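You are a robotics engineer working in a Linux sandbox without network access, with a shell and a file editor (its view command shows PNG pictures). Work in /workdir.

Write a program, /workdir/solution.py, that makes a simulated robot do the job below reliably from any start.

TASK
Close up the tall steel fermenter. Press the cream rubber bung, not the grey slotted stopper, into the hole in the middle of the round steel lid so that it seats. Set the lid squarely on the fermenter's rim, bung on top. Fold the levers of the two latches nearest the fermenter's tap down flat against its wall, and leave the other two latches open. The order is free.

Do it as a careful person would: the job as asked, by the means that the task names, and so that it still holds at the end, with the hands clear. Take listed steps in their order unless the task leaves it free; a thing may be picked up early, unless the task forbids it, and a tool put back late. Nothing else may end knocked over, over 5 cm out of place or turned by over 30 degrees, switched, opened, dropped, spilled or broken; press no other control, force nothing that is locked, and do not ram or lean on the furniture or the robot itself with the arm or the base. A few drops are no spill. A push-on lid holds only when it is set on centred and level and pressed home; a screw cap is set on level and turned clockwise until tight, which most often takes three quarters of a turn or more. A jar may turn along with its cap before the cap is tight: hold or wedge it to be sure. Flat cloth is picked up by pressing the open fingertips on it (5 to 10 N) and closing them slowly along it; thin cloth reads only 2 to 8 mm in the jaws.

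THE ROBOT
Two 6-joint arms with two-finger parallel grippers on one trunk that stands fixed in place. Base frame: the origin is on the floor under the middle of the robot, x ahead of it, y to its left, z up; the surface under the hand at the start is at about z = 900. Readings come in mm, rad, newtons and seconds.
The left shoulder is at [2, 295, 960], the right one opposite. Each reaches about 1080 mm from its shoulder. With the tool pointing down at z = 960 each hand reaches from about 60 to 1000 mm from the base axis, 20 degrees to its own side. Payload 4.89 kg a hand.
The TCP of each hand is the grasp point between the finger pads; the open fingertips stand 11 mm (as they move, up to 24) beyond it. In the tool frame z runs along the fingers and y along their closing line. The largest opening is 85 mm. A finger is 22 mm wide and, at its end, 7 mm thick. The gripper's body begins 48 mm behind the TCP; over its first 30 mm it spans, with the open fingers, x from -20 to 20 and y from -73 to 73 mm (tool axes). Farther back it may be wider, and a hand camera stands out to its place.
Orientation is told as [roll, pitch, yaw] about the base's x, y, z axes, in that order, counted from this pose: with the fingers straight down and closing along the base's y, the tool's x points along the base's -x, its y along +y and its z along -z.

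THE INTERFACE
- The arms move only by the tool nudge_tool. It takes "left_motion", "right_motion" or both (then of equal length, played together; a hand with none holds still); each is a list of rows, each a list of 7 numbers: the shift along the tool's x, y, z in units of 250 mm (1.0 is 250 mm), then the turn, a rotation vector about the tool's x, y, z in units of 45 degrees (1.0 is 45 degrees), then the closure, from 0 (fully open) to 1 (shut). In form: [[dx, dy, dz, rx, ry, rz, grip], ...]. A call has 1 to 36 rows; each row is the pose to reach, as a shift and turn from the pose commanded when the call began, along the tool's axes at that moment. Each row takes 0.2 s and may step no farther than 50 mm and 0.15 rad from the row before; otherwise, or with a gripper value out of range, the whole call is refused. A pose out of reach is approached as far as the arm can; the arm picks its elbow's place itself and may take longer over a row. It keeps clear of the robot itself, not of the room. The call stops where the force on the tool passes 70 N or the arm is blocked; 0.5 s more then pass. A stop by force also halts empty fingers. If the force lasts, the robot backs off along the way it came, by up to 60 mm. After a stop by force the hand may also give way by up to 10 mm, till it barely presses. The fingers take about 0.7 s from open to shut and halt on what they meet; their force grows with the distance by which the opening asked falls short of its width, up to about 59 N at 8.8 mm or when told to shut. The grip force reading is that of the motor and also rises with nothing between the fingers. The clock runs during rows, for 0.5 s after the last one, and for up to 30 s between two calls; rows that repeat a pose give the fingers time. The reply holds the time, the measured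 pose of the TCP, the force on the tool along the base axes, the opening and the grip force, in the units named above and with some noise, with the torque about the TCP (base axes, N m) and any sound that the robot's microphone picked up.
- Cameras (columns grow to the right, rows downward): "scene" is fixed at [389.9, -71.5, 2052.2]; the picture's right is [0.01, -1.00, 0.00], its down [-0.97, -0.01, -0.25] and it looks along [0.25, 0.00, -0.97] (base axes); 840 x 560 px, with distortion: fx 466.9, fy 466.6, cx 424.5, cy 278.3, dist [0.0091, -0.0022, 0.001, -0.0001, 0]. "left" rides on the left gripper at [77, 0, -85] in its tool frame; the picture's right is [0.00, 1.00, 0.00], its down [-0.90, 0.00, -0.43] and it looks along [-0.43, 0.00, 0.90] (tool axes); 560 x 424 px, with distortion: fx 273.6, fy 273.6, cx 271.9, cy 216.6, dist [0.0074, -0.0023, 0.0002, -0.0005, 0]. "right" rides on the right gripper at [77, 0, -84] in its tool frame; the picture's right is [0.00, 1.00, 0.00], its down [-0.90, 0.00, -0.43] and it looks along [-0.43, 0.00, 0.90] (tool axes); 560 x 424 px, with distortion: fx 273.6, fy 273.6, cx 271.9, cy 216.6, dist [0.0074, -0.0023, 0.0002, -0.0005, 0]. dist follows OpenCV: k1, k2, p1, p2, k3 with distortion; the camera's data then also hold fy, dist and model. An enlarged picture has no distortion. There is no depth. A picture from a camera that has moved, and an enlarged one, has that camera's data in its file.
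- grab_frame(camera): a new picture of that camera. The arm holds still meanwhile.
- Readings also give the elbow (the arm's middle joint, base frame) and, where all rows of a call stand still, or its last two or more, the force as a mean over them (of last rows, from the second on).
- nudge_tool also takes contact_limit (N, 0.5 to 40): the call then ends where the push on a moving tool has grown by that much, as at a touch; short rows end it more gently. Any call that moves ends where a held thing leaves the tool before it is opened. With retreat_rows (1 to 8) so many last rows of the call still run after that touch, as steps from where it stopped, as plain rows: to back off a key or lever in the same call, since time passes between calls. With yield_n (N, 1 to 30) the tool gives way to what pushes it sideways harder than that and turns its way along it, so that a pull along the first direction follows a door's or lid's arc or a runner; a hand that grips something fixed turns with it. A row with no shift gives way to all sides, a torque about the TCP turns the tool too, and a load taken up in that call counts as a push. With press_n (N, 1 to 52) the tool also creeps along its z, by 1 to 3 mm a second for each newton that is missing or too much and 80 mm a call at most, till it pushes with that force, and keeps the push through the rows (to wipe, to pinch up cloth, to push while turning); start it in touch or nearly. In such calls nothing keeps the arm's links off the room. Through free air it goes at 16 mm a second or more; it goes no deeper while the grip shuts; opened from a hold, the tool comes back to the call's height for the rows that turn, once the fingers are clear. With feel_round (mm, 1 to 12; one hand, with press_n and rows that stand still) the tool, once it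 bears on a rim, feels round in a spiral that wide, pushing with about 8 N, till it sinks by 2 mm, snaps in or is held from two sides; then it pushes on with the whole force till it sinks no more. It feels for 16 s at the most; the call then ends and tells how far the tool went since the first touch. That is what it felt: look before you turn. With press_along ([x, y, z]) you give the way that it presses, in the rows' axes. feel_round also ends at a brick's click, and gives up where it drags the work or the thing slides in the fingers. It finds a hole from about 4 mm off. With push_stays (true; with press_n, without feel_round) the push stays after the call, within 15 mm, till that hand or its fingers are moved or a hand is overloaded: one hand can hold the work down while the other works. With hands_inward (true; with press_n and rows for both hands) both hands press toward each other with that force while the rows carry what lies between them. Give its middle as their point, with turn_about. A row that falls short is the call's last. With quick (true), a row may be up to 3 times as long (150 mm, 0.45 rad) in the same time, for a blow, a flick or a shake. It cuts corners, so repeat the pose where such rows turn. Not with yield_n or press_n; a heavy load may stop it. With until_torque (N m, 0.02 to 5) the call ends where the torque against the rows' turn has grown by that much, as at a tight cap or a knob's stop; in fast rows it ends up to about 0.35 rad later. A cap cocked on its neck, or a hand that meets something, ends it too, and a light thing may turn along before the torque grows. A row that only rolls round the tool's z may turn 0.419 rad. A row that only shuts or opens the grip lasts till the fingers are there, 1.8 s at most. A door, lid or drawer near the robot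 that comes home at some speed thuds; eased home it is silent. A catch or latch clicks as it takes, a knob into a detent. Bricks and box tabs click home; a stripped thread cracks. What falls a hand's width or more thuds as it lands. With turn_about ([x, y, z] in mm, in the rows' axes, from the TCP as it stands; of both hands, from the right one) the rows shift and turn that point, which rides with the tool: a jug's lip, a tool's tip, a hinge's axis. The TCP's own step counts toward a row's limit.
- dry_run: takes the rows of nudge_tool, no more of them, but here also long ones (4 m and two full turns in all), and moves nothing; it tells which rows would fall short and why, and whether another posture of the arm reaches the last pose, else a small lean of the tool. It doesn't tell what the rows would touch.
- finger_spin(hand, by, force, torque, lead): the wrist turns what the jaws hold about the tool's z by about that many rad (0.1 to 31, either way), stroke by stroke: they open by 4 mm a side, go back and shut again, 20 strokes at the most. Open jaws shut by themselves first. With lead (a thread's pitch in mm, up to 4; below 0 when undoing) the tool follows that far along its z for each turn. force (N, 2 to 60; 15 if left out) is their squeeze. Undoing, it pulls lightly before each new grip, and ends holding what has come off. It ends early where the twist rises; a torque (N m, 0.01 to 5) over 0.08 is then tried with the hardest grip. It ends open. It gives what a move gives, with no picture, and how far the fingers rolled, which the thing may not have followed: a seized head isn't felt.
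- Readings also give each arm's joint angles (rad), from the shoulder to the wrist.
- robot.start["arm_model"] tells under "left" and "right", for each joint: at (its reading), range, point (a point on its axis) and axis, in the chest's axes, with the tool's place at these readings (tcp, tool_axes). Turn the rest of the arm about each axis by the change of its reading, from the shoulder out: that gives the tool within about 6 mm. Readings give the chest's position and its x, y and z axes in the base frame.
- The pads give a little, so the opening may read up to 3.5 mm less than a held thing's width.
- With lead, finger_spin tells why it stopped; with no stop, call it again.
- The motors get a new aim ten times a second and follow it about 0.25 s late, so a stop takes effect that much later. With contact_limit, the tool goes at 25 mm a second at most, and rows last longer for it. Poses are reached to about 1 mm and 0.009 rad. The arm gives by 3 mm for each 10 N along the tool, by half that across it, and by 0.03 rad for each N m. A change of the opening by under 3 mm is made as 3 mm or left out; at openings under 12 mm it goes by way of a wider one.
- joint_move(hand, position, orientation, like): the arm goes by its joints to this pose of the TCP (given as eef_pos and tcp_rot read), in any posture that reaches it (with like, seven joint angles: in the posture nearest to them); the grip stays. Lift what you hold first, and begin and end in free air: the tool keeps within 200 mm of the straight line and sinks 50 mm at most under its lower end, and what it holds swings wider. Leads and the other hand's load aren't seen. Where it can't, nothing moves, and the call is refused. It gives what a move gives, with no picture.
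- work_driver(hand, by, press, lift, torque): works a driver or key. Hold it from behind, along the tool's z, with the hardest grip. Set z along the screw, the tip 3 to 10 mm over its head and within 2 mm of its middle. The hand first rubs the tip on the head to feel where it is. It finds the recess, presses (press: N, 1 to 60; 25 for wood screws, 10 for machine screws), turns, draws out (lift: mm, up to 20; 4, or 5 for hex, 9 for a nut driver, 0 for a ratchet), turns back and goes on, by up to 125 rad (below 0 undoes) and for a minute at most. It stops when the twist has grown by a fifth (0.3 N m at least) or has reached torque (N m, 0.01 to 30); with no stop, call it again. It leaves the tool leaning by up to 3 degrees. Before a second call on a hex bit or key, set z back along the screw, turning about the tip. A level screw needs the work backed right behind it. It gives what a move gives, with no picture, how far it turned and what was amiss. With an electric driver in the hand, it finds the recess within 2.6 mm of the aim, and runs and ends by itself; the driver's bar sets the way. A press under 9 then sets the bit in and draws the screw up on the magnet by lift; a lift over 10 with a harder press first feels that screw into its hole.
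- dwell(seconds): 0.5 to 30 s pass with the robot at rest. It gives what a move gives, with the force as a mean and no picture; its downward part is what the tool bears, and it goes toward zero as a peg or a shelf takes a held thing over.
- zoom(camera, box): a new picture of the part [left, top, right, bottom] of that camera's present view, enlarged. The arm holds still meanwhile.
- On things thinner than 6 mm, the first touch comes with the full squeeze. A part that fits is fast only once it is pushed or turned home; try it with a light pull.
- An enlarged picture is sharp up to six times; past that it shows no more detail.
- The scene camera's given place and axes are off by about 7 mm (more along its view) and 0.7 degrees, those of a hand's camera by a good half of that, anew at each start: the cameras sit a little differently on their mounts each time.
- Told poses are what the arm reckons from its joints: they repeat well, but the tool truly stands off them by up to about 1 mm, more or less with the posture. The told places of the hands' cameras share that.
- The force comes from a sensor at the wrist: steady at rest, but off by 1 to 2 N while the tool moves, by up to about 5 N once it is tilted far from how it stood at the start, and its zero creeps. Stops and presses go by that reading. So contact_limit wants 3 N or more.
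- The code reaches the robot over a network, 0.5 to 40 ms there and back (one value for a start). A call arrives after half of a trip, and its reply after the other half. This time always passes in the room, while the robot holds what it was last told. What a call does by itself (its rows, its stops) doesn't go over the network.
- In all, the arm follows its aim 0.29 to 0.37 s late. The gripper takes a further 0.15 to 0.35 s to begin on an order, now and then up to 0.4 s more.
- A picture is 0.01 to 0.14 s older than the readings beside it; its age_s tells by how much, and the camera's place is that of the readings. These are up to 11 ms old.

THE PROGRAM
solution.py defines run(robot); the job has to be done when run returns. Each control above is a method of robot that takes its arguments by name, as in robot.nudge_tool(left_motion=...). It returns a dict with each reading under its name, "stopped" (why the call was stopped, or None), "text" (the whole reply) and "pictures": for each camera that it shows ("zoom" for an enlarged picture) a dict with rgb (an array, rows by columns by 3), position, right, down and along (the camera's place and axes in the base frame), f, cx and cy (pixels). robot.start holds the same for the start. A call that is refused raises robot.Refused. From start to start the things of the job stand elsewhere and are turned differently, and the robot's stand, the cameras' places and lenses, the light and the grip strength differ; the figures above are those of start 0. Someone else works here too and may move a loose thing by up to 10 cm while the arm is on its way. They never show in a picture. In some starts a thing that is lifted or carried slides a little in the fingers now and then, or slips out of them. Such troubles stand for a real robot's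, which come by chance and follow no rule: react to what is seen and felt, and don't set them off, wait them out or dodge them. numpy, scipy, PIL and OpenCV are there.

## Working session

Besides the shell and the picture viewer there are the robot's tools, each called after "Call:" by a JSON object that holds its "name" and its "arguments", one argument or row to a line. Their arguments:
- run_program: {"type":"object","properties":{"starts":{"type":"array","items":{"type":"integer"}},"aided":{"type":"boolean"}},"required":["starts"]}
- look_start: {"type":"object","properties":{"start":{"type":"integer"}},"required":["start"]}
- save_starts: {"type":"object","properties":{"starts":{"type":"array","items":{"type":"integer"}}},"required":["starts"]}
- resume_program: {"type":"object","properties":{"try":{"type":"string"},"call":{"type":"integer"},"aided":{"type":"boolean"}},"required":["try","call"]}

Start 0 reads:
time: 0.0
left_eef_pos: [366.1, 129.5, 1342.3]
left_tcp_rot: [0.0, 0.0, 0.0]
left_wrist_force: [0.0, 0.0, 0.0]
left_torque: [0.0, 0.0, 0.0]
left_width: 85.1
left_grip_force: 0.0
left_joint angles: [0.436, -0.086, 0.0, 1.119, 1.033, 1.571, 0.436]
left_elbow: [24.0, 429.1, 1383.0]
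right_eef_pos: [346.7, -174.4, 1370.4]
right_tcp_rot: [0.002, 0.0, 0.0]
right_wrist_force: [0.0, 0.0, 0.0]
right_torque: [0.0, 0.0, 0.0]
right_width: 85.1
right_grip_force: 0.0
right_joint angles: [0.344, -0.15, 0.0, 1.087, 0.939, 1.569, 0.344]
right_elbow: [-2.1, -434.9, 1380.0]
chest position: [-0.0, 0.1, 960.1]
chest axes: [[1.0, 0.0, 0.0], [0.0, 1.0, 0.0], [0.0, 0.0, 1.0]]
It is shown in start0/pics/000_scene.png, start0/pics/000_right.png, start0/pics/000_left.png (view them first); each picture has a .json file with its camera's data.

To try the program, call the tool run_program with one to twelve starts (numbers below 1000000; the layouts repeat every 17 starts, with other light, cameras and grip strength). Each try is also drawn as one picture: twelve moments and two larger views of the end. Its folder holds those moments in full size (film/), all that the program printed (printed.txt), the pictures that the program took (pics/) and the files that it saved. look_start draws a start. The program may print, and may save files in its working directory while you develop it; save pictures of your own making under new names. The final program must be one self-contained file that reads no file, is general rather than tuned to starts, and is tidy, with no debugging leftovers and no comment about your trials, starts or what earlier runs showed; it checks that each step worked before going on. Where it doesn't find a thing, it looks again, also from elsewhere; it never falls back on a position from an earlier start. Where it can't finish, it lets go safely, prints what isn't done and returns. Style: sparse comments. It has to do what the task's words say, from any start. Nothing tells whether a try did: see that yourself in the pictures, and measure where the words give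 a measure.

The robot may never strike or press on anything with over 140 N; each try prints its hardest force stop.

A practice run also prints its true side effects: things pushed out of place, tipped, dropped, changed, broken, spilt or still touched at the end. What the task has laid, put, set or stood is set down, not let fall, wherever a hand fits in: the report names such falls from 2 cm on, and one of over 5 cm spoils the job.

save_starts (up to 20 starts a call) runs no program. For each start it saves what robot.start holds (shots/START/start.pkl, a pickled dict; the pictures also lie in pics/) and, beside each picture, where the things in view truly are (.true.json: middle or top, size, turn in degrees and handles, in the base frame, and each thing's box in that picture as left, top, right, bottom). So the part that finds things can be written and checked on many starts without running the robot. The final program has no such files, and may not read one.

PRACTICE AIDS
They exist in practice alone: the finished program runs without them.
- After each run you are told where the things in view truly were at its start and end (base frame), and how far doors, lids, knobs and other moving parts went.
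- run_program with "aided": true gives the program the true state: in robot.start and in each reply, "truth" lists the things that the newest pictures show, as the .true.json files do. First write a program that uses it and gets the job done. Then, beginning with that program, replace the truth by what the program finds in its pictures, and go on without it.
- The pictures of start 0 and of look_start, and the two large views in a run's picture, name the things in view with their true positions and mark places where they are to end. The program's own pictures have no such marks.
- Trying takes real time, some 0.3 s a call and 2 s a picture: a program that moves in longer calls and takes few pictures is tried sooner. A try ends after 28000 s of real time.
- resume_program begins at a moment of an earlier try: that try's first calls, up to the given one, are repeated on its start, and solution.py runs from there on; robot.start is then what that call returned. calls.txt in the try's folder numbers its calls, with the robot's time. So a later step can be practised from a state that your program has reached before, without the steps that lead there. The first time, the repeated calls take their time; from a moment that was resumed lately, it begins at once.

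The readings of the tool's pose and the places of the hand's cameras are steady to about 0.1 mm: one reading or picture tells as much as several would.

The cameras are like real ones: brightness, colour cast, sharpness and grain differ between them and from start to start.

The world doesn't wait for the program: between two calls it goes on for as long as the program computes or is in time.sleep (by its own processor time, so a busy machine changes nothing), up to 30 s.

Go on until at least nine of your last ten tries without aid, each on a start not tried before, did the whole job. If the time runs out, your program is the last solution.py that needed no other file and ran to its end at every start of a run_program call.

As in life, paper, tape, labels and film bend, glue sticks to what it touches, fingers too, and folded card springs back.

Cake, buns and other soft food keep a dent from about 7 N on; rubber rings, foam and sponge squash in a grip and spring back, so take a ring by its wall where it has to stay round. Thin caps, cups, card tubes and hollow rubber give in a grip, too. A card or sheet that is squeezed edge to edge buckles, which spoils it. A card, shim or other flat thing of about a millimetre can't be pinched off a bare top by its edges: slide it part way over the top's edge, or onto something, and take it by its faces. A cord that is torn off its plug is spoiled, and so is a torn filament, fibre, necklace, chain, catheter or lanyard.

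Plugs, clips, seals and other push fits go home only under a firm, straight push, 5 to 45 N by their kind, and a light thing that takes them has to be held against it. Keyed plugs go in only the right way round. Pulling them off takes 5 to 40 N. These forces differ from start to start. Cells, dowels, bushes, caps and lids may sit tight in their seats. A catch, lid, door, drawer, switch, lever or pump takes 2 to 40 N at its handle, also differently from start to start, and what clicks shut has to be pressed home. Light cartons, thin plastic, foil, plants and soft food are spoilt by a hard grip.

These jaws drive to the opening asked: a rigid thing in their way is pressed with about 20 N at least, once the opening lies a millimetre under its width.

```bash
cd /workdir; ls -laR . | head -50; cat start0/pics/*.json; nproc; python3 -c "import cv2, scipy, numpy; print(cv2.__version__, scipy.__version__, numpy.__version__)"
```

```text
.:
total 16
drwxr-xr-x  4 agent agent 4096 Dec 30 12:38 .
drwxr-xr-x 22 root  root  4096 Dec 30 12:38 ..
drwxr-xr-x  2 agent agent 4096 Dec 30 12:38 pics
drwxr-xr-x  3 agent agent 4096 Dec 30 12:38 start0

./pics:
total 8
drwxr-xr-x 2 agent agent 4096 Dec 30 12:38 .
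drwxr-xr-x 4 agent agent 4096 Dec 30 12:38 ..

./start0:
total 12
drwxr-xr-x 3 agent agent 4096 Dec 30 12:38 .
drwxr-xr-x 4 agent agent 4096 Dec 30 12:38 ..
drwxr-xr-x 2 agent agent 4096 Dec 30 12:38 pics

./start0/pics:
total 1216
drwxr-xr-x 2 agent agent   4096 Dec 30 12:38 .
drwxr-xr-x 3 agent agent   4096 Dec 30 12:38 ..
-rw-r--r-- 1 agent agent    270 Jan  1  1970 000_left.json
-rw-r--r-- 1 agent agent 346007 Jan  1  1970 000_left.png
-rw-r--r-- 1 agent agent    273 Jan  1  1970 000_right.json
-rw-r--r-- 1 agent agent 270706 Jan  1  1970 000_right.png
-rw-r--r-- 1 agent agent    272 Jan  1  1970 000_scene.json
-rw-r--r-- 1 agent agent 598327 Jan  1  1970 000_scene.png
{"position": [289.2, 128.5, 1426.9], "right": [0.0005, 1.0, 0.0009], "down": [0.902, -0.0009, 0.4317], "along": [0.4317, 0.0006, -0.902], "f": 273.6, "cx": 271.9, "cy": 216.6, "fy": 273.6, "dist": [0.0074, -0.0023, 0.0002, -0.0005, 0], "model": "radial", "age_s": 0.048}{"position": [269.6, -174.5, 1454.8], "right": [0.0009, 1.0, 0.0024], "down": [0.9016, -0.0019, 0.4324], "along": [0.4324, 0.0017, -0.9016], "f": 273.6, "cx": 271.9, "cy": 216.6, "fy": 273.6, "dist": [0.0074, -0.0023, 0.0002, -0.0005, 0], "model": "radial", "age_s": 0.022}{"position": [389.9, -71.5, 2052.2], "right": [0.0101, -0.9999, 0.0], "down": [-0.967, -0.0098, -0.2547], "along": [0.2546, 0.0026, -0.967], "f": 466.9, "cx": 424.5, "cy": 278.3, "fy": 466.6, "dist": [0.0091, -0.0022, 0.001, -0.0001, 0], "model": "radial", "age_s": 0.099}2
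4.12.0 1.16.1 2.3.5
```

View /workdir/start0/pics/000_scene.png

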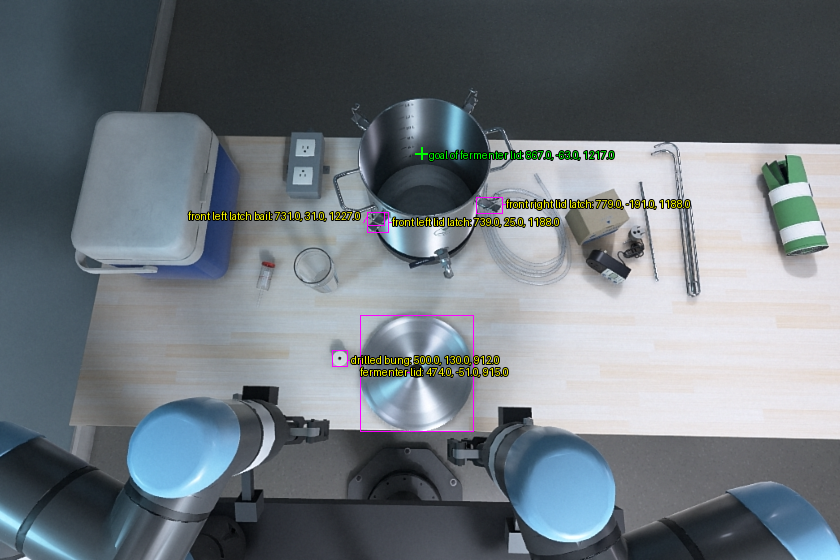

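View /workdir/start0/pics/000_right.png

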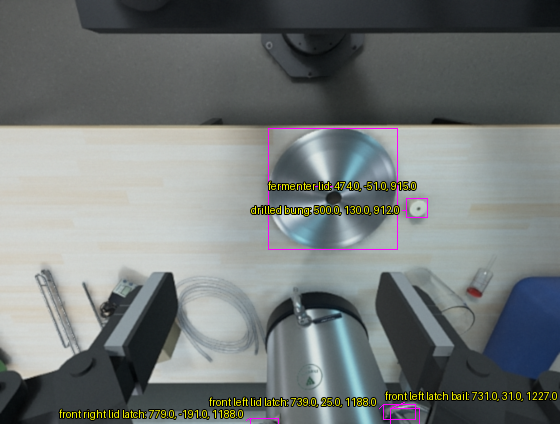

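View /workdir/start0/pics/000_left.png

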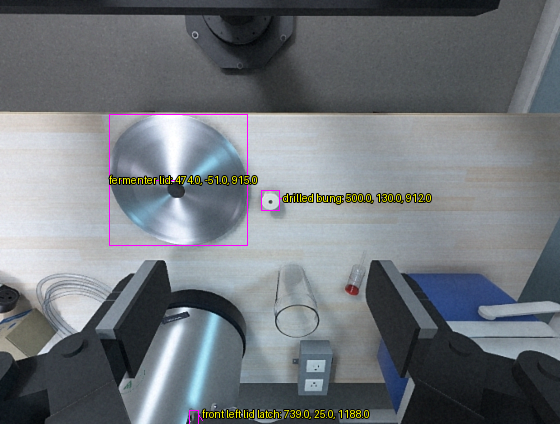

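Call:
{"name": "save_starts", "arguments": {
  "starts": [0,1,2,3,4,5,6,7,8,9,10,11,12,13,14,15,16]
}}

```text
shots/0: start.pkl, pics/000_scene.true.json, pics/000_right.true.json, pics/000_left.true.json
shots/1: start.pkl, pics/000_scene.true.json, pics/000_right.true.json, pics/000_left.true.json
shots/2: start.pkl, pics/000_scene.true.json, pics/000_right.true.json, pics/000_left.true.json
shots/3: start.pkl, pics/000_scene.true.json, pics/000_right.true.json, pics/000_left.true.json
shots/4: start.pkl, pics/000_scene.true.json, pics/000_right.true.json, pics/000_left.true.json
shots/5: start.pkl, pics/000_scene.true.json, pics/000_right.true.json, pics/000_left.true.json
shots/6: start.pkl, pics/000_scene.true.json, pics/000_right.true.json, pics/000_left.true.json
shots/7: start.pkl, pics/000_scene.true.json, pics/000_right.true.json, pics/000_left.true.json
shots/8: start.pkl, pics/000_scene.true.json, pics/000_right.true.json, pics/000_left.true.json
shots/9: start.pkl, pics/000_scene.true.json, pics/000_right.true.json, pics/000_left.true.json
shots/10: start.pkl, pics/000_scene.true.json, pics/000_right.true.json, pics/000_left.true.json
shots/11: start.pkl, pics/000_scene.true.json, pics/000_right.true.json, pics/000_left.true.json
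shots/12: start.pkl, pics/000_scene.true.json, pics/000_right.true.json, pics/000_left.true.json
shots/13: start.pkl, pics/000_scene.true.json, pics/000_right.true.json, pics/000_left.true.json
shots/14: start.pkl, pics/000_scene.true.json, pics/000_right.true.json, pics/000_left.true.json
shots/15: start.pkl, pics/000_scene.true.json, pics/000_right.true.json, pics/000_left.true.json
shots/16: start.pkl, pics/000_scene.true.json, pics/000_right.true.json, pics/000_left.true.json
```

```bash
cd /workdir; ls shots/0 shots/0/pics; cat shots/0/pics/000_scene.true.json; echo; python3 -c "
import pickle
d=pickle.load(open('shots/0/start.pkl','rb'))
for k,v in d.items():
    if k=='pictures':
        for c,p in v.items():
            print(c,{a:(b.shape if hasattr(b,'shape') and a=='rgb' else b) for a,b in p.items()})
    else: print(k,v)
"
```

```text
shots/0:
pics
start.pkl

shots/0/pics:
000_left.json
000_left.png
000_left.true.json
000_right.json
000_right.png
000_right.true.json
000_scene.json
000_scene.png
000_scene.true.json
{"time_s": 0.0, "things": [{"name": "fermenter lid", "centre": [474.0, -51.0, 915.0], "size": [268.0, 268.0, 31.0], "yaw": -90.0, "tilt": 0, "foot_top_z": [900.0, 931.0], "box": [360, 315, 473, 431]}, {"name": "fermenter rim", "top": [867.0, -63.0, 1217.0], "size": [12.0, 12.0], "yaw": -90.0}, {"name": "front right lid latch", "centre": [779.0, -191.0, 1188.0], "handles": [[770.0, -203.0, 1193.0]], "moves": "turns", "axis": [-0.82, 0.57, 0.0], "pivot": [789.0, -175.0, 1183.0], "now": 100.0, "shut_open": [0.0, 100.0], "box": [476, 197, 502, 213]}, {"name": "front left lid latch", "centre": [739.0, 25.0, 1188.0], "handles": [[727.0, 34.0, 1193.0]], "moves": "turns", "axis": [0.57, 0.82, 0.0], "pivot": [755.0, 15.0, 1183.0], "now": 100.0, "shut_open":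 [0.0, 100.0], "box": [367, 212, 388, 232]}, {"name": "front left latch bail", "centre": [731.0, 31.0, 1227.0], "moves": "turns", "axis": [0.57, 0.82, 0.0], "pivot": [744.0, 22.0, 1183.0], "now": -118.0, "shut_open": [0.0, -118.0], "box": [367, 212, 384, 225]}, {"name": "drilled bung", "centre": [500.0, 130.0, 912.0], "size": [36.0, 36.0, 25.0], "yaw": -90.0, "tilt": 0, "foot_top_z": [900.0, 925.0], "box": [332, 350, 347, 366]}]}
stopped None
text time: 0.0
left_eef_pos: [366.1, 129.5, 1342.3]
left_tcp_rot: [0.0, 0.0, 0.0]
left_wrist_force: [0.0, 0.0, 0.0]
left_torque: [0.0, 0.0, 0.0]
left_width: 85.1
left_grip_force: 0.0
left_joint angles: [0.436, -0.086, 0.0, 1.119, 1.033, 1.571, 0.436]
left_elbow: [24.0, 429.1, 1383.0]
right_eef_pos: [346.7, -174.4, 1370.4]
right_tcp_rot: [0.002, 0.0, 0.0]
right_wrist_force: [0.0, 0.0, 0.0]
right_torque: [0.0, 0.0, 0.0]
right_width: 85.1
right_grip_force: 0.0
right_joint angles: [0.344, -0.15, 0.0, 1.087, 0.939, 1.569, 0.344]
right_elbow: [-2.1, -434.9, 1380.0]
chest position: [-0.0, 0.1, 960.1]
chest axes: [[1.0, 0.0, 0.0], [0.0, 1.0, 0.0], [0.0, 0.0, 1.0]]
time 0.0
left_eef_pos [366.1, 129.5, 1342.3]
left_tcp_rot [0.0, 0.0, 0.0]
left_wrist_force [0.0, 0.0, 0.0]
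left_torque [0.0, 0.0, 0.0]
left_width 85.1
left_grip_force 0.0
left_joint angles [0.436, -0.086, 0.0, 1.119, 1.033, 1.571, 0.436]
left_elbow [24.0, 429.1, 1383.0]
right_eef_pos [346.7, -174.4, 1370.4]
right_tcp_rot [0.002, 0.0, 0.0]
right_wrist_force [0.0, 0.0, 0.0]
right_torque [0.0, 0.0, 0.0]
right_width 85.1
right_grip_force 0.0
right_joint angles [0.344, -0.15, 0.0, 1.087, 0.939, 1.569, 0.344]
right_elbow [-2.1, -434.9, 1380.0]
chest position [-0.0, 0.1, 960.1]
chest axes [[1.0, 0.0, 0.0], [0.0, 1.0, 0.0], [0.0, 0.0, 1.0]]
scene {'position': array([ 389.9,  -71.5, 2052.2]), 'right': array([ 0.0101, -0.9999,  0.    ]), 'down': array([-0.967 , -0.0098, -0.2547]), 'along': array([ 0.2546,  0.0026, -0.967 ]), 'f': 466.9, 'cx': 424.5, 'cy': 278.3, 'fy': 466.6, 'dist': array([ 0.0091, -0.0022,  0.001 , -0.0001,  0.    ]), 'model': 'radial', 'age_s': 0.099, 'rgb': (560, 840, 3)}
right {'position': array([ 269.6, -174.5, 1454.8]), 'right': array([9.0e-04, 1.0e+00, 2.4e-03]), 'down': array([ 0.9016, -0.0019,  0.4324]), 'along': array([ 0.4324,  0.0017, -0.9016]), 'f': 273.6, 'cx': 271.9, 'cy': 216.6, 'fy': 273.6, 'dist': array([ 0.0074, -0.0023,  0.0002, -0.0005,  0.    ]), 'model': 'radial', 'age_s': 0.022, 'rgb': (424, 560, 3)}
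left {'position': array([ 289.2,  128.5, 1426.9]), 'right': array([5.e-04, 1.e+00, 9.e-04]), 'down': array([ 9.020e-01, -9.000e-04,  4.317e-01]), 'along': array([ 4.317e-01,  6.000e-04, -9.020e-01]), 'f': 273.6, 'cx': 271.9, 'cy': 216.6, 'fy': 273.6, 'dist': array([ 0.0074, -0.0023,  0.0002, -0.0005,  0.    ]), 'model': 'radial', 'age_s': 0.048, 'rgb': (424, 560, 3)}
arm_model {'left': {'at': [0.43651, -0.08552, 0.0, 1.11823, 1.03254, 1.57115, 0.43686], 'range': [[-2.96706, 2.96706], [-1.65806, 1.95477], [0.0, 0.0], [0.03491, 2.86234], [-1.15192, 4.76475], [-2.96706, 2.96706], [-3.05433, 3.05433]], 'point': [[60.0, 420.0, 0.0], [1.7, 294.9, 0.0], [1.7, 294.9, 0.0], [24.1, 429.0, 423.4], [329.1, 286.7, 624.4], [275.5, 171.6, 624.4], [366.1, 129.4, 524.4]], 'axis': [[0.0, 0.0, -1.0], [0.4228, 0.9062, 0.0], [0.0, 0.0, 0.0], [0.4228, 0.9062, 0.0], [-0.4228, -0.9062, 0.0], [0.9062, -0.4228, 0.0], [-0.0001, -0.0003, 1.0]], 'slides': [False, False, False, False, False, False, False], 'tcp': [366.1, 129.4, 382.3], 'tool_axes': [[-1.0, -0.0003, -0.0001], [-0.0003, 1.0, 0.0003], [0.0001, 0.0003, -1.0]]}, 'right': {'at': [0.34435, -0.1501, 0.0, 1.08699, 0.93829, 1.5694, 0.34435], 'range': [[-2.96706, 2.96706], [-1.65806, 1.95477], [0.0, 0.0], [0.03491, 2.86234], [-1.15192, 4.76475], [-2.96706, 2.96706], [-3.05433, 3.05433]], 'point': [[60.0, -420.0, 0.0], [13.4, -290.1, 0.0], [13.4, -290.1, 0.0], [-2.2, -434.9, 420.2], [295.1, -328.3, 652.4], [252.2, -208.7, 652.4], [346.4, -174.8, 552.5]], 'axis': [[0.0, 0.0, 1.0], [-0.3376, 0.9413, 0.0], [0.0, 0.0, 0.0], [-0.3376, 0.9413, 0.0], [0.3376, -0.9413, 0.0], [-0.9413, -0.3376, -0.0014], [0.0008, 0.0018, -1.0]], 'slides': [False, False, False, False, False, False, False], 'tcp': [346.5, -174.5, 410.5], 'tool_axes': [[-1.0, 0.0, -0.0008],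 [0.0, 1.0, 0.0018], [0.0008, 0.0018, -1.0]]}}
```

```bash
cd /workdir; python3 -c "
import json,pickle
for s in range(17):
    d=pickle.load(open(f'shots/{s}/start.pkl','rb'))
    print('==',s,d['left_eef_pos'],d['right_eef_pos'],d['chest position'],d['pictures']['scene']['position'])
    for t in json.load(open(f'shots/{s}/pics/000_scene.true.json'))['things']:
        print('  ',{k:v for k,v in t.items() if k not in('box','moves','shut_open','tilt')})
"
```

```text
== 0 [366.1, 129.5, 1342.3] [346.7, -174.4, 1370.4] [-0.0, 0.1, 960.1] [ 389.9  -71.5 2052.2]
   {'name': 'fermenter lid', 'centre': [474.0, -51.0, 915.0], 'size': [268.0, 268.0, 31.0], 'yaw': -90.0, 'foot_top_z': [900.0, 931.0]}
   {'name': 'fermenter rim', 'top': [867.0, -63.0, 1217.0], 'size': [12.0, 12.0], 'yaw': -90.0}
   {'name': 'front right lid latch', 'centre': [779.0, -191.0, 1188.0], 'handles': [[770.0, -203.0, 1193.0]], 'axis': [-0.82, 0.57, 0.0], 'pivot': [789.0, -175.0, 1183.0], 'now': 100.0}
   {'name': 'front left lid latch', 'centre': [739.0, 25.0, 1188.0], 'handles': [[727.0, 34.0, 1193.0]], 'axis': [0.57, 0.82, 0.0], 'pivot': [755.0, 15.0, 1183.0], 'now': 100.0}
   {'name': 'front left latch bail', 'centre': [731.0, 31.0, 1227.0], 'axis': [0.57, 0.82, 0.0], 'pivot': [744.0, 22.0, 1183.0], 'now': -118.0}
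   {'name': 'drilled bung', 'centre': [500.0, 130.0, 912.0], 'size': [36.0, 36.0, 25.0], 'yaw': -90.0, 'foot_top_z': [900.0, 925.0]}
== 1 [378.6, 84.9, 1379.6] [351.2, -164.9, 1342.2] [0.0, -0.0, 960.0] [ 349.8 -130.4 2053.2]
   {'name': 'fermenter lid', 'centre': [421.0, -137.0, 915.0], 'size': [268.0, 268.0, 31.0], 'yaw': 2.0, 'foot_top_z': [900.0, 931.0]}
   {'name': 'fermenter rim', 'top': [817.0, -63.0, 1217.0], 'size': [12.0, 12.0], 'yaw': -90.0}
   {'name': 'front right lid latch', 'centre': [729.0, -191.0, 1188.0], 'handles': [[720.0, -203.0, 1193.0]], 'axis': [-0.82, 0.57, 0.0], 'pivot': [739.0, -175.0, 1183.0], 'now': 100.0}
   {'name': 'front left lid latch', 'centre': [689.0, 25.0, 1188.0], 'handles': [[677.0, 34.0, 1193.0]], 'axis': [0.57, 0.82, 0.0], 'pivot': [705.0, 15.0, 1183.0], 'now': 100.0}
   {'name': 'front left latch bail', 'centre': [681.0, 31.0, 1227.0], 'axis': [0.57, 0.82, 0.0], 'pivot': [694.0, 22.0, 1183.0], 'now': -118.0}
   {'name': 'front right latch bail', 'centre': [723.0, -199.0, 1227.0], 'axis': [-0.82, 0.57, 0.0], 'pivot': [732.0, -186.0, 1183.0], 'now': -118.0}
== 2 [367.7, 124.6, 1378.7] [329.3, -205.2, 1387.5] [-0.2, 0.0, 959.9] [ 458.7 -206.4 2052.9]
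   {'name': 'fermenter lid', 'centre': [507.0, -136.0, 915.0], 'size': [268.0, 268.0, 31.0], 'yaw': -177.0, 'foot_top_z': [900.0, 931.0]}
   {'name': 'fermenter rim', 'top': [917.0, -63.0, 1217.0], 'size': [12.0, 12.0], 'yaw': -90.0}
   {'name': 'front right lid latch', 'centre': [829.0, -191.0, 1188.0], 'handles': [[820.0, -203.0, 1193.0]], 'axis': [-0.82, 0.57, 0.0], 'pivot': [839.0, -175.0, 1183.0], 'now': 100.0}
   {'name': 'front left lid latch', 'centre': [789.0, 25.0, 1188.0], 'handles': [[777.0, 34.0, 1193.0]], 'axis': [0.57, 0.82, 0.0], 'pivot': [805.0, 15.0, 1183.0], 'now': 100.0}
== 3 [350.9, 165.5, 1342.2] [344.8, -178.0, 1342.2] [0.1, -0.0, 959.9] [ 463.4  -79.9 2068.3]
   {'name': 'fermenter lid', 'centre': [465.0, -148.0, 915.0], 'size': [268.0, 268.0, 31.0], 'yaw': 87.0, 'foot_top_z': [900.0, 931.0]}
   {'name': 'fermenter rim', 'top': [867.0, -13.0, 1217.0], 'size': [12.0, 12.0], 'yaw': -90.0}
   {'name': 'front right lid latch', 'centre': [779.0, -141.0, 1188.0], 'handles': [[770.0, -153.0, 1193.0]], 'axis': [-0.82, 0.57, 0.0], 'pivot': [789.0, -125.0, 1183.0], 'now': 100.0}
   {'name': 'front left lid latch', 'centre': [739.0, 75.0, 1188.0], 'handles': [[727.0, 84.0, 1193.0]], 'axis': [0.57, 0.82, 0.0], 'pivot': [755.0, 65.0, 1183.0], 'now': 100.0}
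   {'name': 'front left latch bail', 'centre': [731.0, 81.0, 1227.0], 'axis': [0.57, 0.82, 0.0], 'pivot': [744.0, 72.0, 1183.0], 'now': -118.0}
   {'name': 'front right latch bail', 'centre': [773.0, -149.0, 1227.0], 'axis': [-0.82, 0.57, 0.0], 'pivot': [782.0, -136.0, 1183.0], 'now': -118.0}
== 4 [337.6, 191.6, 1387.4] [356.9, -152.4, 1366.1] [-0.1, 0.1, 959.9] [ 235.2   96.2 2027. ]
   {'name': 'fermenter lid', 'centre': [439.0, 16.0, 915.0], 'size': [268.0, 268.0, 31.0], 'yaw': -93.0, 'foot_top_z': [900.0, 931.0]}
   {'name': 'fermenter rim', 'top': [867.0, 37.0, 1217.0], 'size': [12.0, 12.0], 'yaw': -90.0}
   {'name': 'front right lid latch', 'centre': [779.0, -91.0, 1188.0], 'handles': [[770.0, -103.0, 1193.0]], 'axis': [-0.82, 0.57, 0.0], 'pivot': [789.0, -75.0, 1183.0], 'now': 100.0}
   {'name': 'front left lid latch', 'centre': [739.0, 125.0, 1188.0], 'handles': [[727.0, 134.0, 1193.0]], 'axis': [0.57, 0.82, 0.0], 'pivot': [755.0, 115.0, 1183.0], 'now': 100.0}
   {'name': 'front left latch bail', 'centre': [731.0, 131.0, 1227.0], 'axis': [0.57, 0.82, 0.0], 'pivot': [744.0, 122.0, 1183.0], 'now': -118.0}
   {'name': 'front right latch bail', 'centre': [773.0, -99.0, 1227.0], 'axis': [-0.82, 0.57, 0.0], 'pivot': [782.0, -86.0, 1183.0], 'now': -118.0}
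== 5 [343.1, 180.7, 1376.9] [371.2, -114.1, 1341.8] [-0.1, -0.1, 959.9] [ 344.6 -167.8 2009. ]
   {'name': 'fermenter lid', 'centre': [505.0, 37.0, 915.0], 'size': [268.0, 268.0, 31.0], 'yaw': 87.0, 'foot_top_z': [900.0, 931.0]}
   {'name': 'fermenter rim', 'top': [917.0, 37.0, 1217.0], 'size': [12.0, 12.0], 'yaw': -90.0}
   {'name': 'front right lid latch', 'centre': [829.0, -91.0, 1188.0], 'handles': [[820.0, -103.0, 1193.0]], 'axis': [-0.82, 0.57, 0.0], 'pivot': [839.0, -75.0, 1183.0], 'now': 100.0}
   {'name': 'front left lid latch', 'centre': [789.0, 125.0, 1188.0], 'handles': [[777.0, 134.0, 1193.0]], 'axis': [0.57, 0.82, 0.0], 'pivot': [805.0, 115.0, 1183.0], 'now': 100.0}
== 6 [374.9, 99.7, 1341.9] [342.4, -181.5, 1375.1] [-0.2, -0.0, 960.1] [ 171.4   40.1 1996.7]
   {'name': 'fermenter lid', 'centre': [419.0, -150.0, 915.0], 'size': [268.0, 268.0, 31.0], 'yaw': -88.0, 'foot_top_z': [900.0, 931.0]}
   {'name': 'fermenter rim', 'top': [817.0, -63.0, 1217.0], 'size': [12.0, 12.0], 'yaw': -90.0}
   {'name': 'front right lid latch', 'centre': [729.0, -191.0, 1188.0], 'handles': [[720.0, -203.0, 1193.0]], 'axis': [-0.82, 0.57, 0.0], 'pivot': [739.0, -175.0, 1183.0], 'now': 100.0}
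   {'name': 'front left lid latch', 'centre': [689.0, 25.0, 1188.0], 'handles': [[677.0, 34.0, 1193.0]], 'axis': [0.57, 0.82, 0.0], 'pivot': [705.0, 15.0, 1183.0], 'now': 100.0}
   {'name': 'front left latch bail', 'centre': [681.0, 31.0, 1227.0], 'axis': [0.57, 0.82, 0.0], 'pivot': [694.0, 22.0, 1183.0], 'now': -118.0}
   {'name': 'front right latch bail', 'centre': [723.0, -199.0, 1227.0], 'axis': [-0.82, 0.57, 0.0], 'pivot': [732.0, -186.0, 1183.0], 'now': -118.0}
   {'name': 'drilled bung', 'centre': [450.0, 130.0, 912.0], 'size': [36.0, 36.0, 25.0], 'yaw': -90.0, 'foot_top_z': [900.0, 925.0]}
== 7 [378.4, 86.5, 1342.5] [353.8, -158.6, 1366.7] [0.1, -0.1, 960.1] [ 378.2 -107.9 2060.8]
   {'name': 'fermenter lid', 'centre': [448.0, -114.0, 915.0], 'size': [268.0, 268.0, 31.0], 'yaw': -180.0, 'foot_top_z': [900.0, 931.0]}
   {'name': 'fermenter rim', 'top': [867.0, -63.0, 1217.0], 'size': [12.0, 12.0], 'yaw': -90.0}
   {'name': 'front right lid latch', 'centre': [779.0, -191.0, 1188.0], 'handles': [[770.0, -203.0, 1193.0]], 'axis': [-0.82, 0.57, 0.0], 'pivot': [789.0, -175.0, 1183.0], 'now': 100.0}
   {'name': 'front left lid latch', 'centre': [739.0, 25.0, 1188.0], 'handles': [[727.0, 34.0, 1193.0]], 'axis': [0.57, 0.82, 0.0], 'pivot': [755.0, 15.0, 1183.0], 'now': 100.0}
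   {'name': 'front left latch bail', 'centre': [731.0, 31.0, 1227.0], 'axis': [0.57, 0.82, 0.0], 'pivot': [744.0, 22.0, 1183.0], 'now': -118.0}
   {'name': 'front right latch bail', 'centre': [773.0, -199.0, 1227.0], 'axis': [-0.82, 0.57, 0.0], 'pivot': [782.0, -186.0, 1183.0], 'now': -118.0}
   {'name': 'drilled bung', 'centre': [500.0, 130.0, 912.0], 'size': [36.0, 36.0, 25.0], 'yaw': -90.0, 'foot_top_z': [900.0, 925.0]}
== 8 [368.3, 122.1, 1396.1] [343.4, -180.7, 1341.8] [0.0, -0.1, 960.0] [ 532.2  -18.6 2070.8]
   {'name': 'fermenter lid', 'centre': [457.0, -169.0, 915.0], 'size': [268.0, 268.0, 31.0], 'yaw': -86.0, 'foot_top_z': [900.0, 931.0]}
   {'name': 'fermenter rim', 'top': [867.0, -63.0, 1217.0], 'size': [12.0, 12.0], 'yaw': -90.0}
   {'name': 'front right lid latch', 'centre': [779.0, -191.0, 1188.0], 'handles': [[770.0, -203.0, 1193.0]], 'axis': [-0.82, 0.57, 0.0], 'pivot': [789.0, -175.0, 1183.0], 'now': 100.0}
   {'name': 'front left lid latch', 'centre': [739.0, 25.0, 1188.0], 'handles': [[727.0, 34.0, 1193.0]], 'axis': [0.57, 0.82, 0.0], 'pivot': [755.0, 15.0, 1183.0], 'now': 100.0}
   {'name': 'front left latch bail', 'centre': [731.0, 31.0, 1227.0], 'axis': [0.57, 0.82, 0.0], 'pivot': [744.0, 22.0, 1183.0], 'now': -118.0}
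   {'name': 'front right latch bail', 'centre': [773.0, -199.0, 1227.0], 'axis': [-0.82, 0.57, 0.0], 'pivot': [782.0, -186.0, 1183.0], 'now': -118.0}
== 9 [345.0, 178.4, 1342.8] [343.4, -182.3, 1342.5] [0.1, 0.0, 959.9] [ 454.3  -93.6 2067.4]
   {'name': 'fermenter lid', 'centre': [456.0, -90.0, 915.0], 'size': [268.0, 268.0, 31.0], 'yaw': 95.0, 'foot_top_z': [900.0, 931.0]}
   {'name': 'fermenter rim', 'top': [867.0, -13.0, 1217.0], 'size': [12.0, 12.0], 'yaw': -90.0}
   {'name': 'front right lid latch', 'centre': [779.0, -141.0, 1188.0], 'handles': [[770.0, -153.0, 1193.0]], 'axis': [-0.82, 0.57, 0.0], 'pivot': [789.0, -125.0, 1183.0], 'now': 100.0}
   {'name': 'front left lid latch', 'centre': [739.0, 75.0, 1188.0], 'handles': [[727.0, 84.0, 1193.0]], 'axis': [0.57, 0.82, 0.0], 'pivot': [755.0, 65.0, 1183.0], 'now': 100.0}
   {'name': 'front left latch bail', 'centre': [731.0, 81.0, 1227.0], 'axis': [0.57, 0.82, 0.0], 'pivot': [744.0, 72.0, 1183.0], 'now': -118.0}
   {'name': 'front right latch bail', 'centre': [773.0, -149.0, 1227.0], 'axis': [-0.82, 0.57, 0.0], 'pivot': [782.0, -136.0, 1183.0], 'now': -118.0}
== 10 [358.5, 147.1, 1342.0] [368.4, -120.5, 1392.0] [0.0, -0.2, 960.1] [ 556.1  -52.1 2067.7]
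   {'name': 'fermenter lid', 'centre': [465.0, -50.0, 915.0], 'size': [268.0, 268.0, 31.0], 'yaw': 93.0, 'foot_top_z': [900.0, 931.0]}
   {'name': 'fermenter rim', 'top': [867.0, 37.0, 1217.0], 'size': [12.0, 12.0], 'yaw': -90.0}
   {'name': 'front right lid latch', 'centre': [779.0, -91.0, 1188.0], 'handles': [[770.0, -103.0, 1193.0]], 'axis': [-0.82, 0.57, 0.0], 'pivot': [789.0, -75.0, 1183.0], 'now': 100.0}
   {'name': 'front left lid latch', 'centre': [739.0, 125.0, 1188.0], 'handles': [[727.0, 134.0, 1193.0]], 'axis': [0.57, 0.82, 0.0], 'pivot': [755.0, 115.0, 1183.0], 'now': 100.0}
   {'name': 'front left latch bail', 'centre': [731.0, 131.0, 1227.0], 'axis': [0.57, 0.82, 0.0], 'pivot': [744.0, 122.0, 1183.0], 'now': -118.0}
   {'name': 'front right latch bail', 'centre': [773.0, -99.0, 1227.0], 'axis': [-0.82, 0.57, 0.0], 'pivot': [782.0, -86.0, 1183.0], 'now': -118.0}
== 11 [361.7, 142.0, 1342.1] [345.3, -176.7, 1342.2] [-0.1, 0.1, 959.8] [ 400.2  -86.5 2060.3]
   {'name': 'fermenter lid', 'centre': [459.0, -104.0, 915.0], 'size': [268.0, 268.0, 31.0], 'yaw': -6.0, 'foot_top_z': [900.0, 931.0]}
   {'name': 'fermenter rim', 'top': [867.0, -63.0, 1217.0], 'size': [12.0, 12.0], 'yaw': -90.0}
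   {'name': 'front right lid latch', 'centre': [779.0, -191.0, 1188.0], 'handles': [[770.0, -203.0, 1193.0]], 'axis': [-0.82, 0.57, 0.0], 'pivot': [789.0, -175.0, 1183.0], 'now': 100.0}
   {'name': 'front left lid latch', 'centre': [739.0, 25.0, 1188.0], 'handles': [[727.0, 34.0, 1193.0]], 'axis': [0.57, 0.82, 0.0], 'pivot': [755.0, 15.0, 1183.0], 'now': 100.0}
   {'name': 'front left latch bail', 'centre': [731.0, 31.0, 1227.0], 'axis': [0.57, 0.82, 0.0], 'pivot': [744.0, 22.0, 1183.0], 'now': -118.0}
   {'name': 'front right latch bail', 'centre': [773.0, -199.0, 1227.0], 'axis': [-0.82, 0.57, 0.0], 'pivot': [782.0, -186.0, 1183.0], 'now': -118.0}
== 12 [358.9, 147.1, 1341.8] [358.4, -148.5, 1377.6] [0.3, -0.0, 959.9] [ 431.1  -69.9 2061.1]
   {'name': 'fermenter lid', 'centre': [500.0, -88.0, 915.0], 'size': [268.0, 268.0, 31.0], 'yaw': 89.0, 'foot_top_z': [900.0, 931.0]}
   {'name': 'fermenter rim', 'top': [917.0, -13.0, 1217.0], 'size': [12.0, 12.0], 'yaw': -90.0}
   {'name': 'front right lid latch', 'centre': [829.0, -141.0, 1188.0], 'handles': [[820.0, -153.0, 1193.0]], 'axis': [-0.82, 0.57, 0.0], 'pivot': [839.0, -125.0, 1183.0], 'now': 100.0}
   {'name': 'front left lid latch', 'centre': [789.0, 75.0, 1188.0], 'handles': [[777.0, 84.0, 1193.0]], 'axis': [0.57, 0.82, 0.0], 'pivot': [805.0, 65.0, 1183.0], 'now': 100.0}
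   {'name': 'front left latch bail', 'centre': [781.0, 81.0, 1227.0], 'axis': [0.57, 0.82, 0.0], 'pivot': [794.0, 72.0, 1183.0], 'now': -118.0}
== 13 [348.9, 170.0, 1367.3] [362.1, -138.9, 1342.2] [-0.0, -0.1, 959.9] [ 582.8 -138.4 2068.3]
   {'name': 'fermenter lid', 'centre': [453.0, -108.0, 915.0], 'size': [268.0, 268.0, 31.0], 'yaw': -4.0, 'foot_top_z': [900.0, 931.0]}
   {'name': 'fermenter rim', 'top': [867.0, -13.0, 1217.0], 'size': [12.0, 12.0], 'yaw': -90.0}
   {'name': 'front right lid latch', 'centre': [779.0, -141.0, 1188.0], 'handles': [[770.0, -153.0, 1193.0]], 'axis': [-0.82, 0.57, 0.0], 'pivot': [789.0, -125.0, 1183.0], 'now': 100.0}
   {'name': 'front left lid latch', 'centre': [739.0, 75.0, 1188.0], 'handles': [[727.0, 84.0, 1193.0]], 'axis': [0.57, 0.82, 0.0], 'pivot': [755.0, 65.0, 1183.0], 'now': 100.0}
   {'name': 'front left latch bail', 'centre': [731.0, 81.0, 1227.0], 'axis': [0.57, 0.82, 0.0], 'pivot': [744.0, 72.0, 1183.0], 'now': -118.0}
   {'name': 'front right latch bail', 'centre': [773.0, -149.0, 1227.0], 'axis': [-0.82, 0.57, 0.0], 'pivot': [782.0, -136.0, 1183.0], 'now': -118.0}
== 14 [344.3, 179.2, 1342.2] [348.8, -170.0, 1342.2] [-0.0, 0.1, 959.9] [ 412.  -104.4 2058.5]
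   {'name': 'fermenter lid', 'centre': [455.0, -31.0, 915.0], 'size': [268.0, 268.0, 31.0], 'yaw': -3.0, 'foot_top_z': [900.0, 931.0]}
   {'name': 'fermenter rim', 'top': [867.0, -13.0, 1217.0], 'size': [12.0, 12.0], 'yaw': -90.0}
   {'name': 'front right lid latch', 'centre': [779.0, -141.0, 1188.0], 'handles': [[770.0, -153.0, 1193.0]], 'axis': [-0.82, 0.57, 0.0], 'pivot': [789.0, -125.0, 1183.0], 'now': 100.0}
   {'name': 'front left lid latch', 'centre': [739.0, 75.0, 1188.0], 'handles': [[727.0, 84.0, 1193.0]], 'axis': [0.57, 0.82, 0.0], 'pivot': [755.0, 65.0, 1183.0], 'now': 100.0}
   {'name': 'front left latch bail', 'centre': [731.0, 81.0, 1227.0], 'axis': [0.57, 0.82, 0.0], 'pivot': [744.0, 72.0, 1183.0], 'now': -118.0}
   {'name': 'front right latch bail', 'centre': [773.0, -149.0, 1227.0], 'axis': [-0.82, 0.57, 0.0], 'pivot': [782.0, -136.0, 1183.0], 'now': -118.0}
== 15 [355.3, 155.2, 1342.3] [371.5, -113.2, 1342.4] [0.0, 0.2, 960.0] [ 450.2  -92.2 2061.3]
   {'name': 'fermenter lid', 'centre': [502.0, -80.0, 915.0], 'size': [268.0, 268.0, 31.0], 'yaw': 82.0, 'foot_top_z': [900.0, 931.0]}
   {'name': 'fermenter rim', 'top': [917.0, 37.0, 1217.0], 'size': [12.0, 12.0], 'yaw': -90.0}
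   {'name': 'front right lid latch', 'centre': [829.0, -91.0, 1188.0], 'handles': [[820.0, -103.0, 1193.0]], 'axis': [-0.82, 0.57, 0.0], 'pivot': [839.0, -75.0, 1183.0], 'now': 100.0}
   {'name': 'front left lid latch', 'centre': [789.0, 125.0, 1188.0], 'handles': [[777.0, 134.0, 1193.0]], 'axis': [0.57, 0.82, 0.0], 'pivot': [805.0, 115.0, 1183.0], 'now': 100.0}
   {'name': 'front left latch bail', 'centre': [781.0, 131.0, 1227.0], 'axis': [0.57, 0.82, 0.0], 'pivot': [794.0, 122.0, 1183.0], 'now': -118.0}
== 16 [343.4, 181.5, 1342.1] [352.7, -161.2, 1343.0] [-0.1, 0.0, 960.0] [2.0630e+02 4.0000e-01 2.0095e+03]
   {'name': 'fermenter lid', 'centre': [452.0, 28.0, 915.0], 'size': [268.0, 268.0, 31.0], 'yaw': 10.0, 'foot_top_z': [900.0, 931.0]}
   {'name': 'fermenter rim', 'top': [867.0, 37.0, 1217.0], 'size': [12.0, 12.0], 'yaw': -90.0}
   {'name': 'front right lid latch', 'centre': [779.0, -91.0, 1188.0], 'handles': [[770.0, -103.0, 1193.0]], 'axis': [-0.82, 0.57, 0.0], 'pivot': [789.0, -75.0, 1183.0], 'now': 100.0}
   {'name': 'front left lid latch', 'centre': [739.0, 125.0, 1188.0], 'handles': [[727.0, 134.0, 1193.0]], 'axis': [0.57, 0.82, 0.0], 'pivot': [755.0, 115.0, 1183.0], 'now': 100.0}
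   {'name': 'front left latch bail', 'centre': [731.0, 131.0, 1227.0], 'axis': [0.57, 0.82, 0.0], 'pivot': [744.0, 122.0, 1183.0], 'now': -118.0}
   {'name': 'front right latch bail', 'centre': [773.0, -99.0, 1227.0], 'axis': [-0.82, 0.57, 0.0], 'pivot': [782.0, -86.0, 1183.0], 'now': -118.0}
```

```bash
cd /workdir; mkdir -p v; python3 -c "
import pickle,numpy as np
from PIL import Image
ims=[pickle.load(open(f'shots/{s}/start.pkl','rb'))['pictures']['scene']['rgb'] for s in range(17)]
ims.append(ims[0]*0);ims.append(ims[0]*0);ims.append(ims[0]*0)
for k in range(5):
    a=ims[4*k:4*k+4]
    Image.fromarray(np.vstack([np.hstack(a[:2]),np.hstack(a[2:])])).save(f'v/scenes{k}.png')
"
```

```text
(no output)
```

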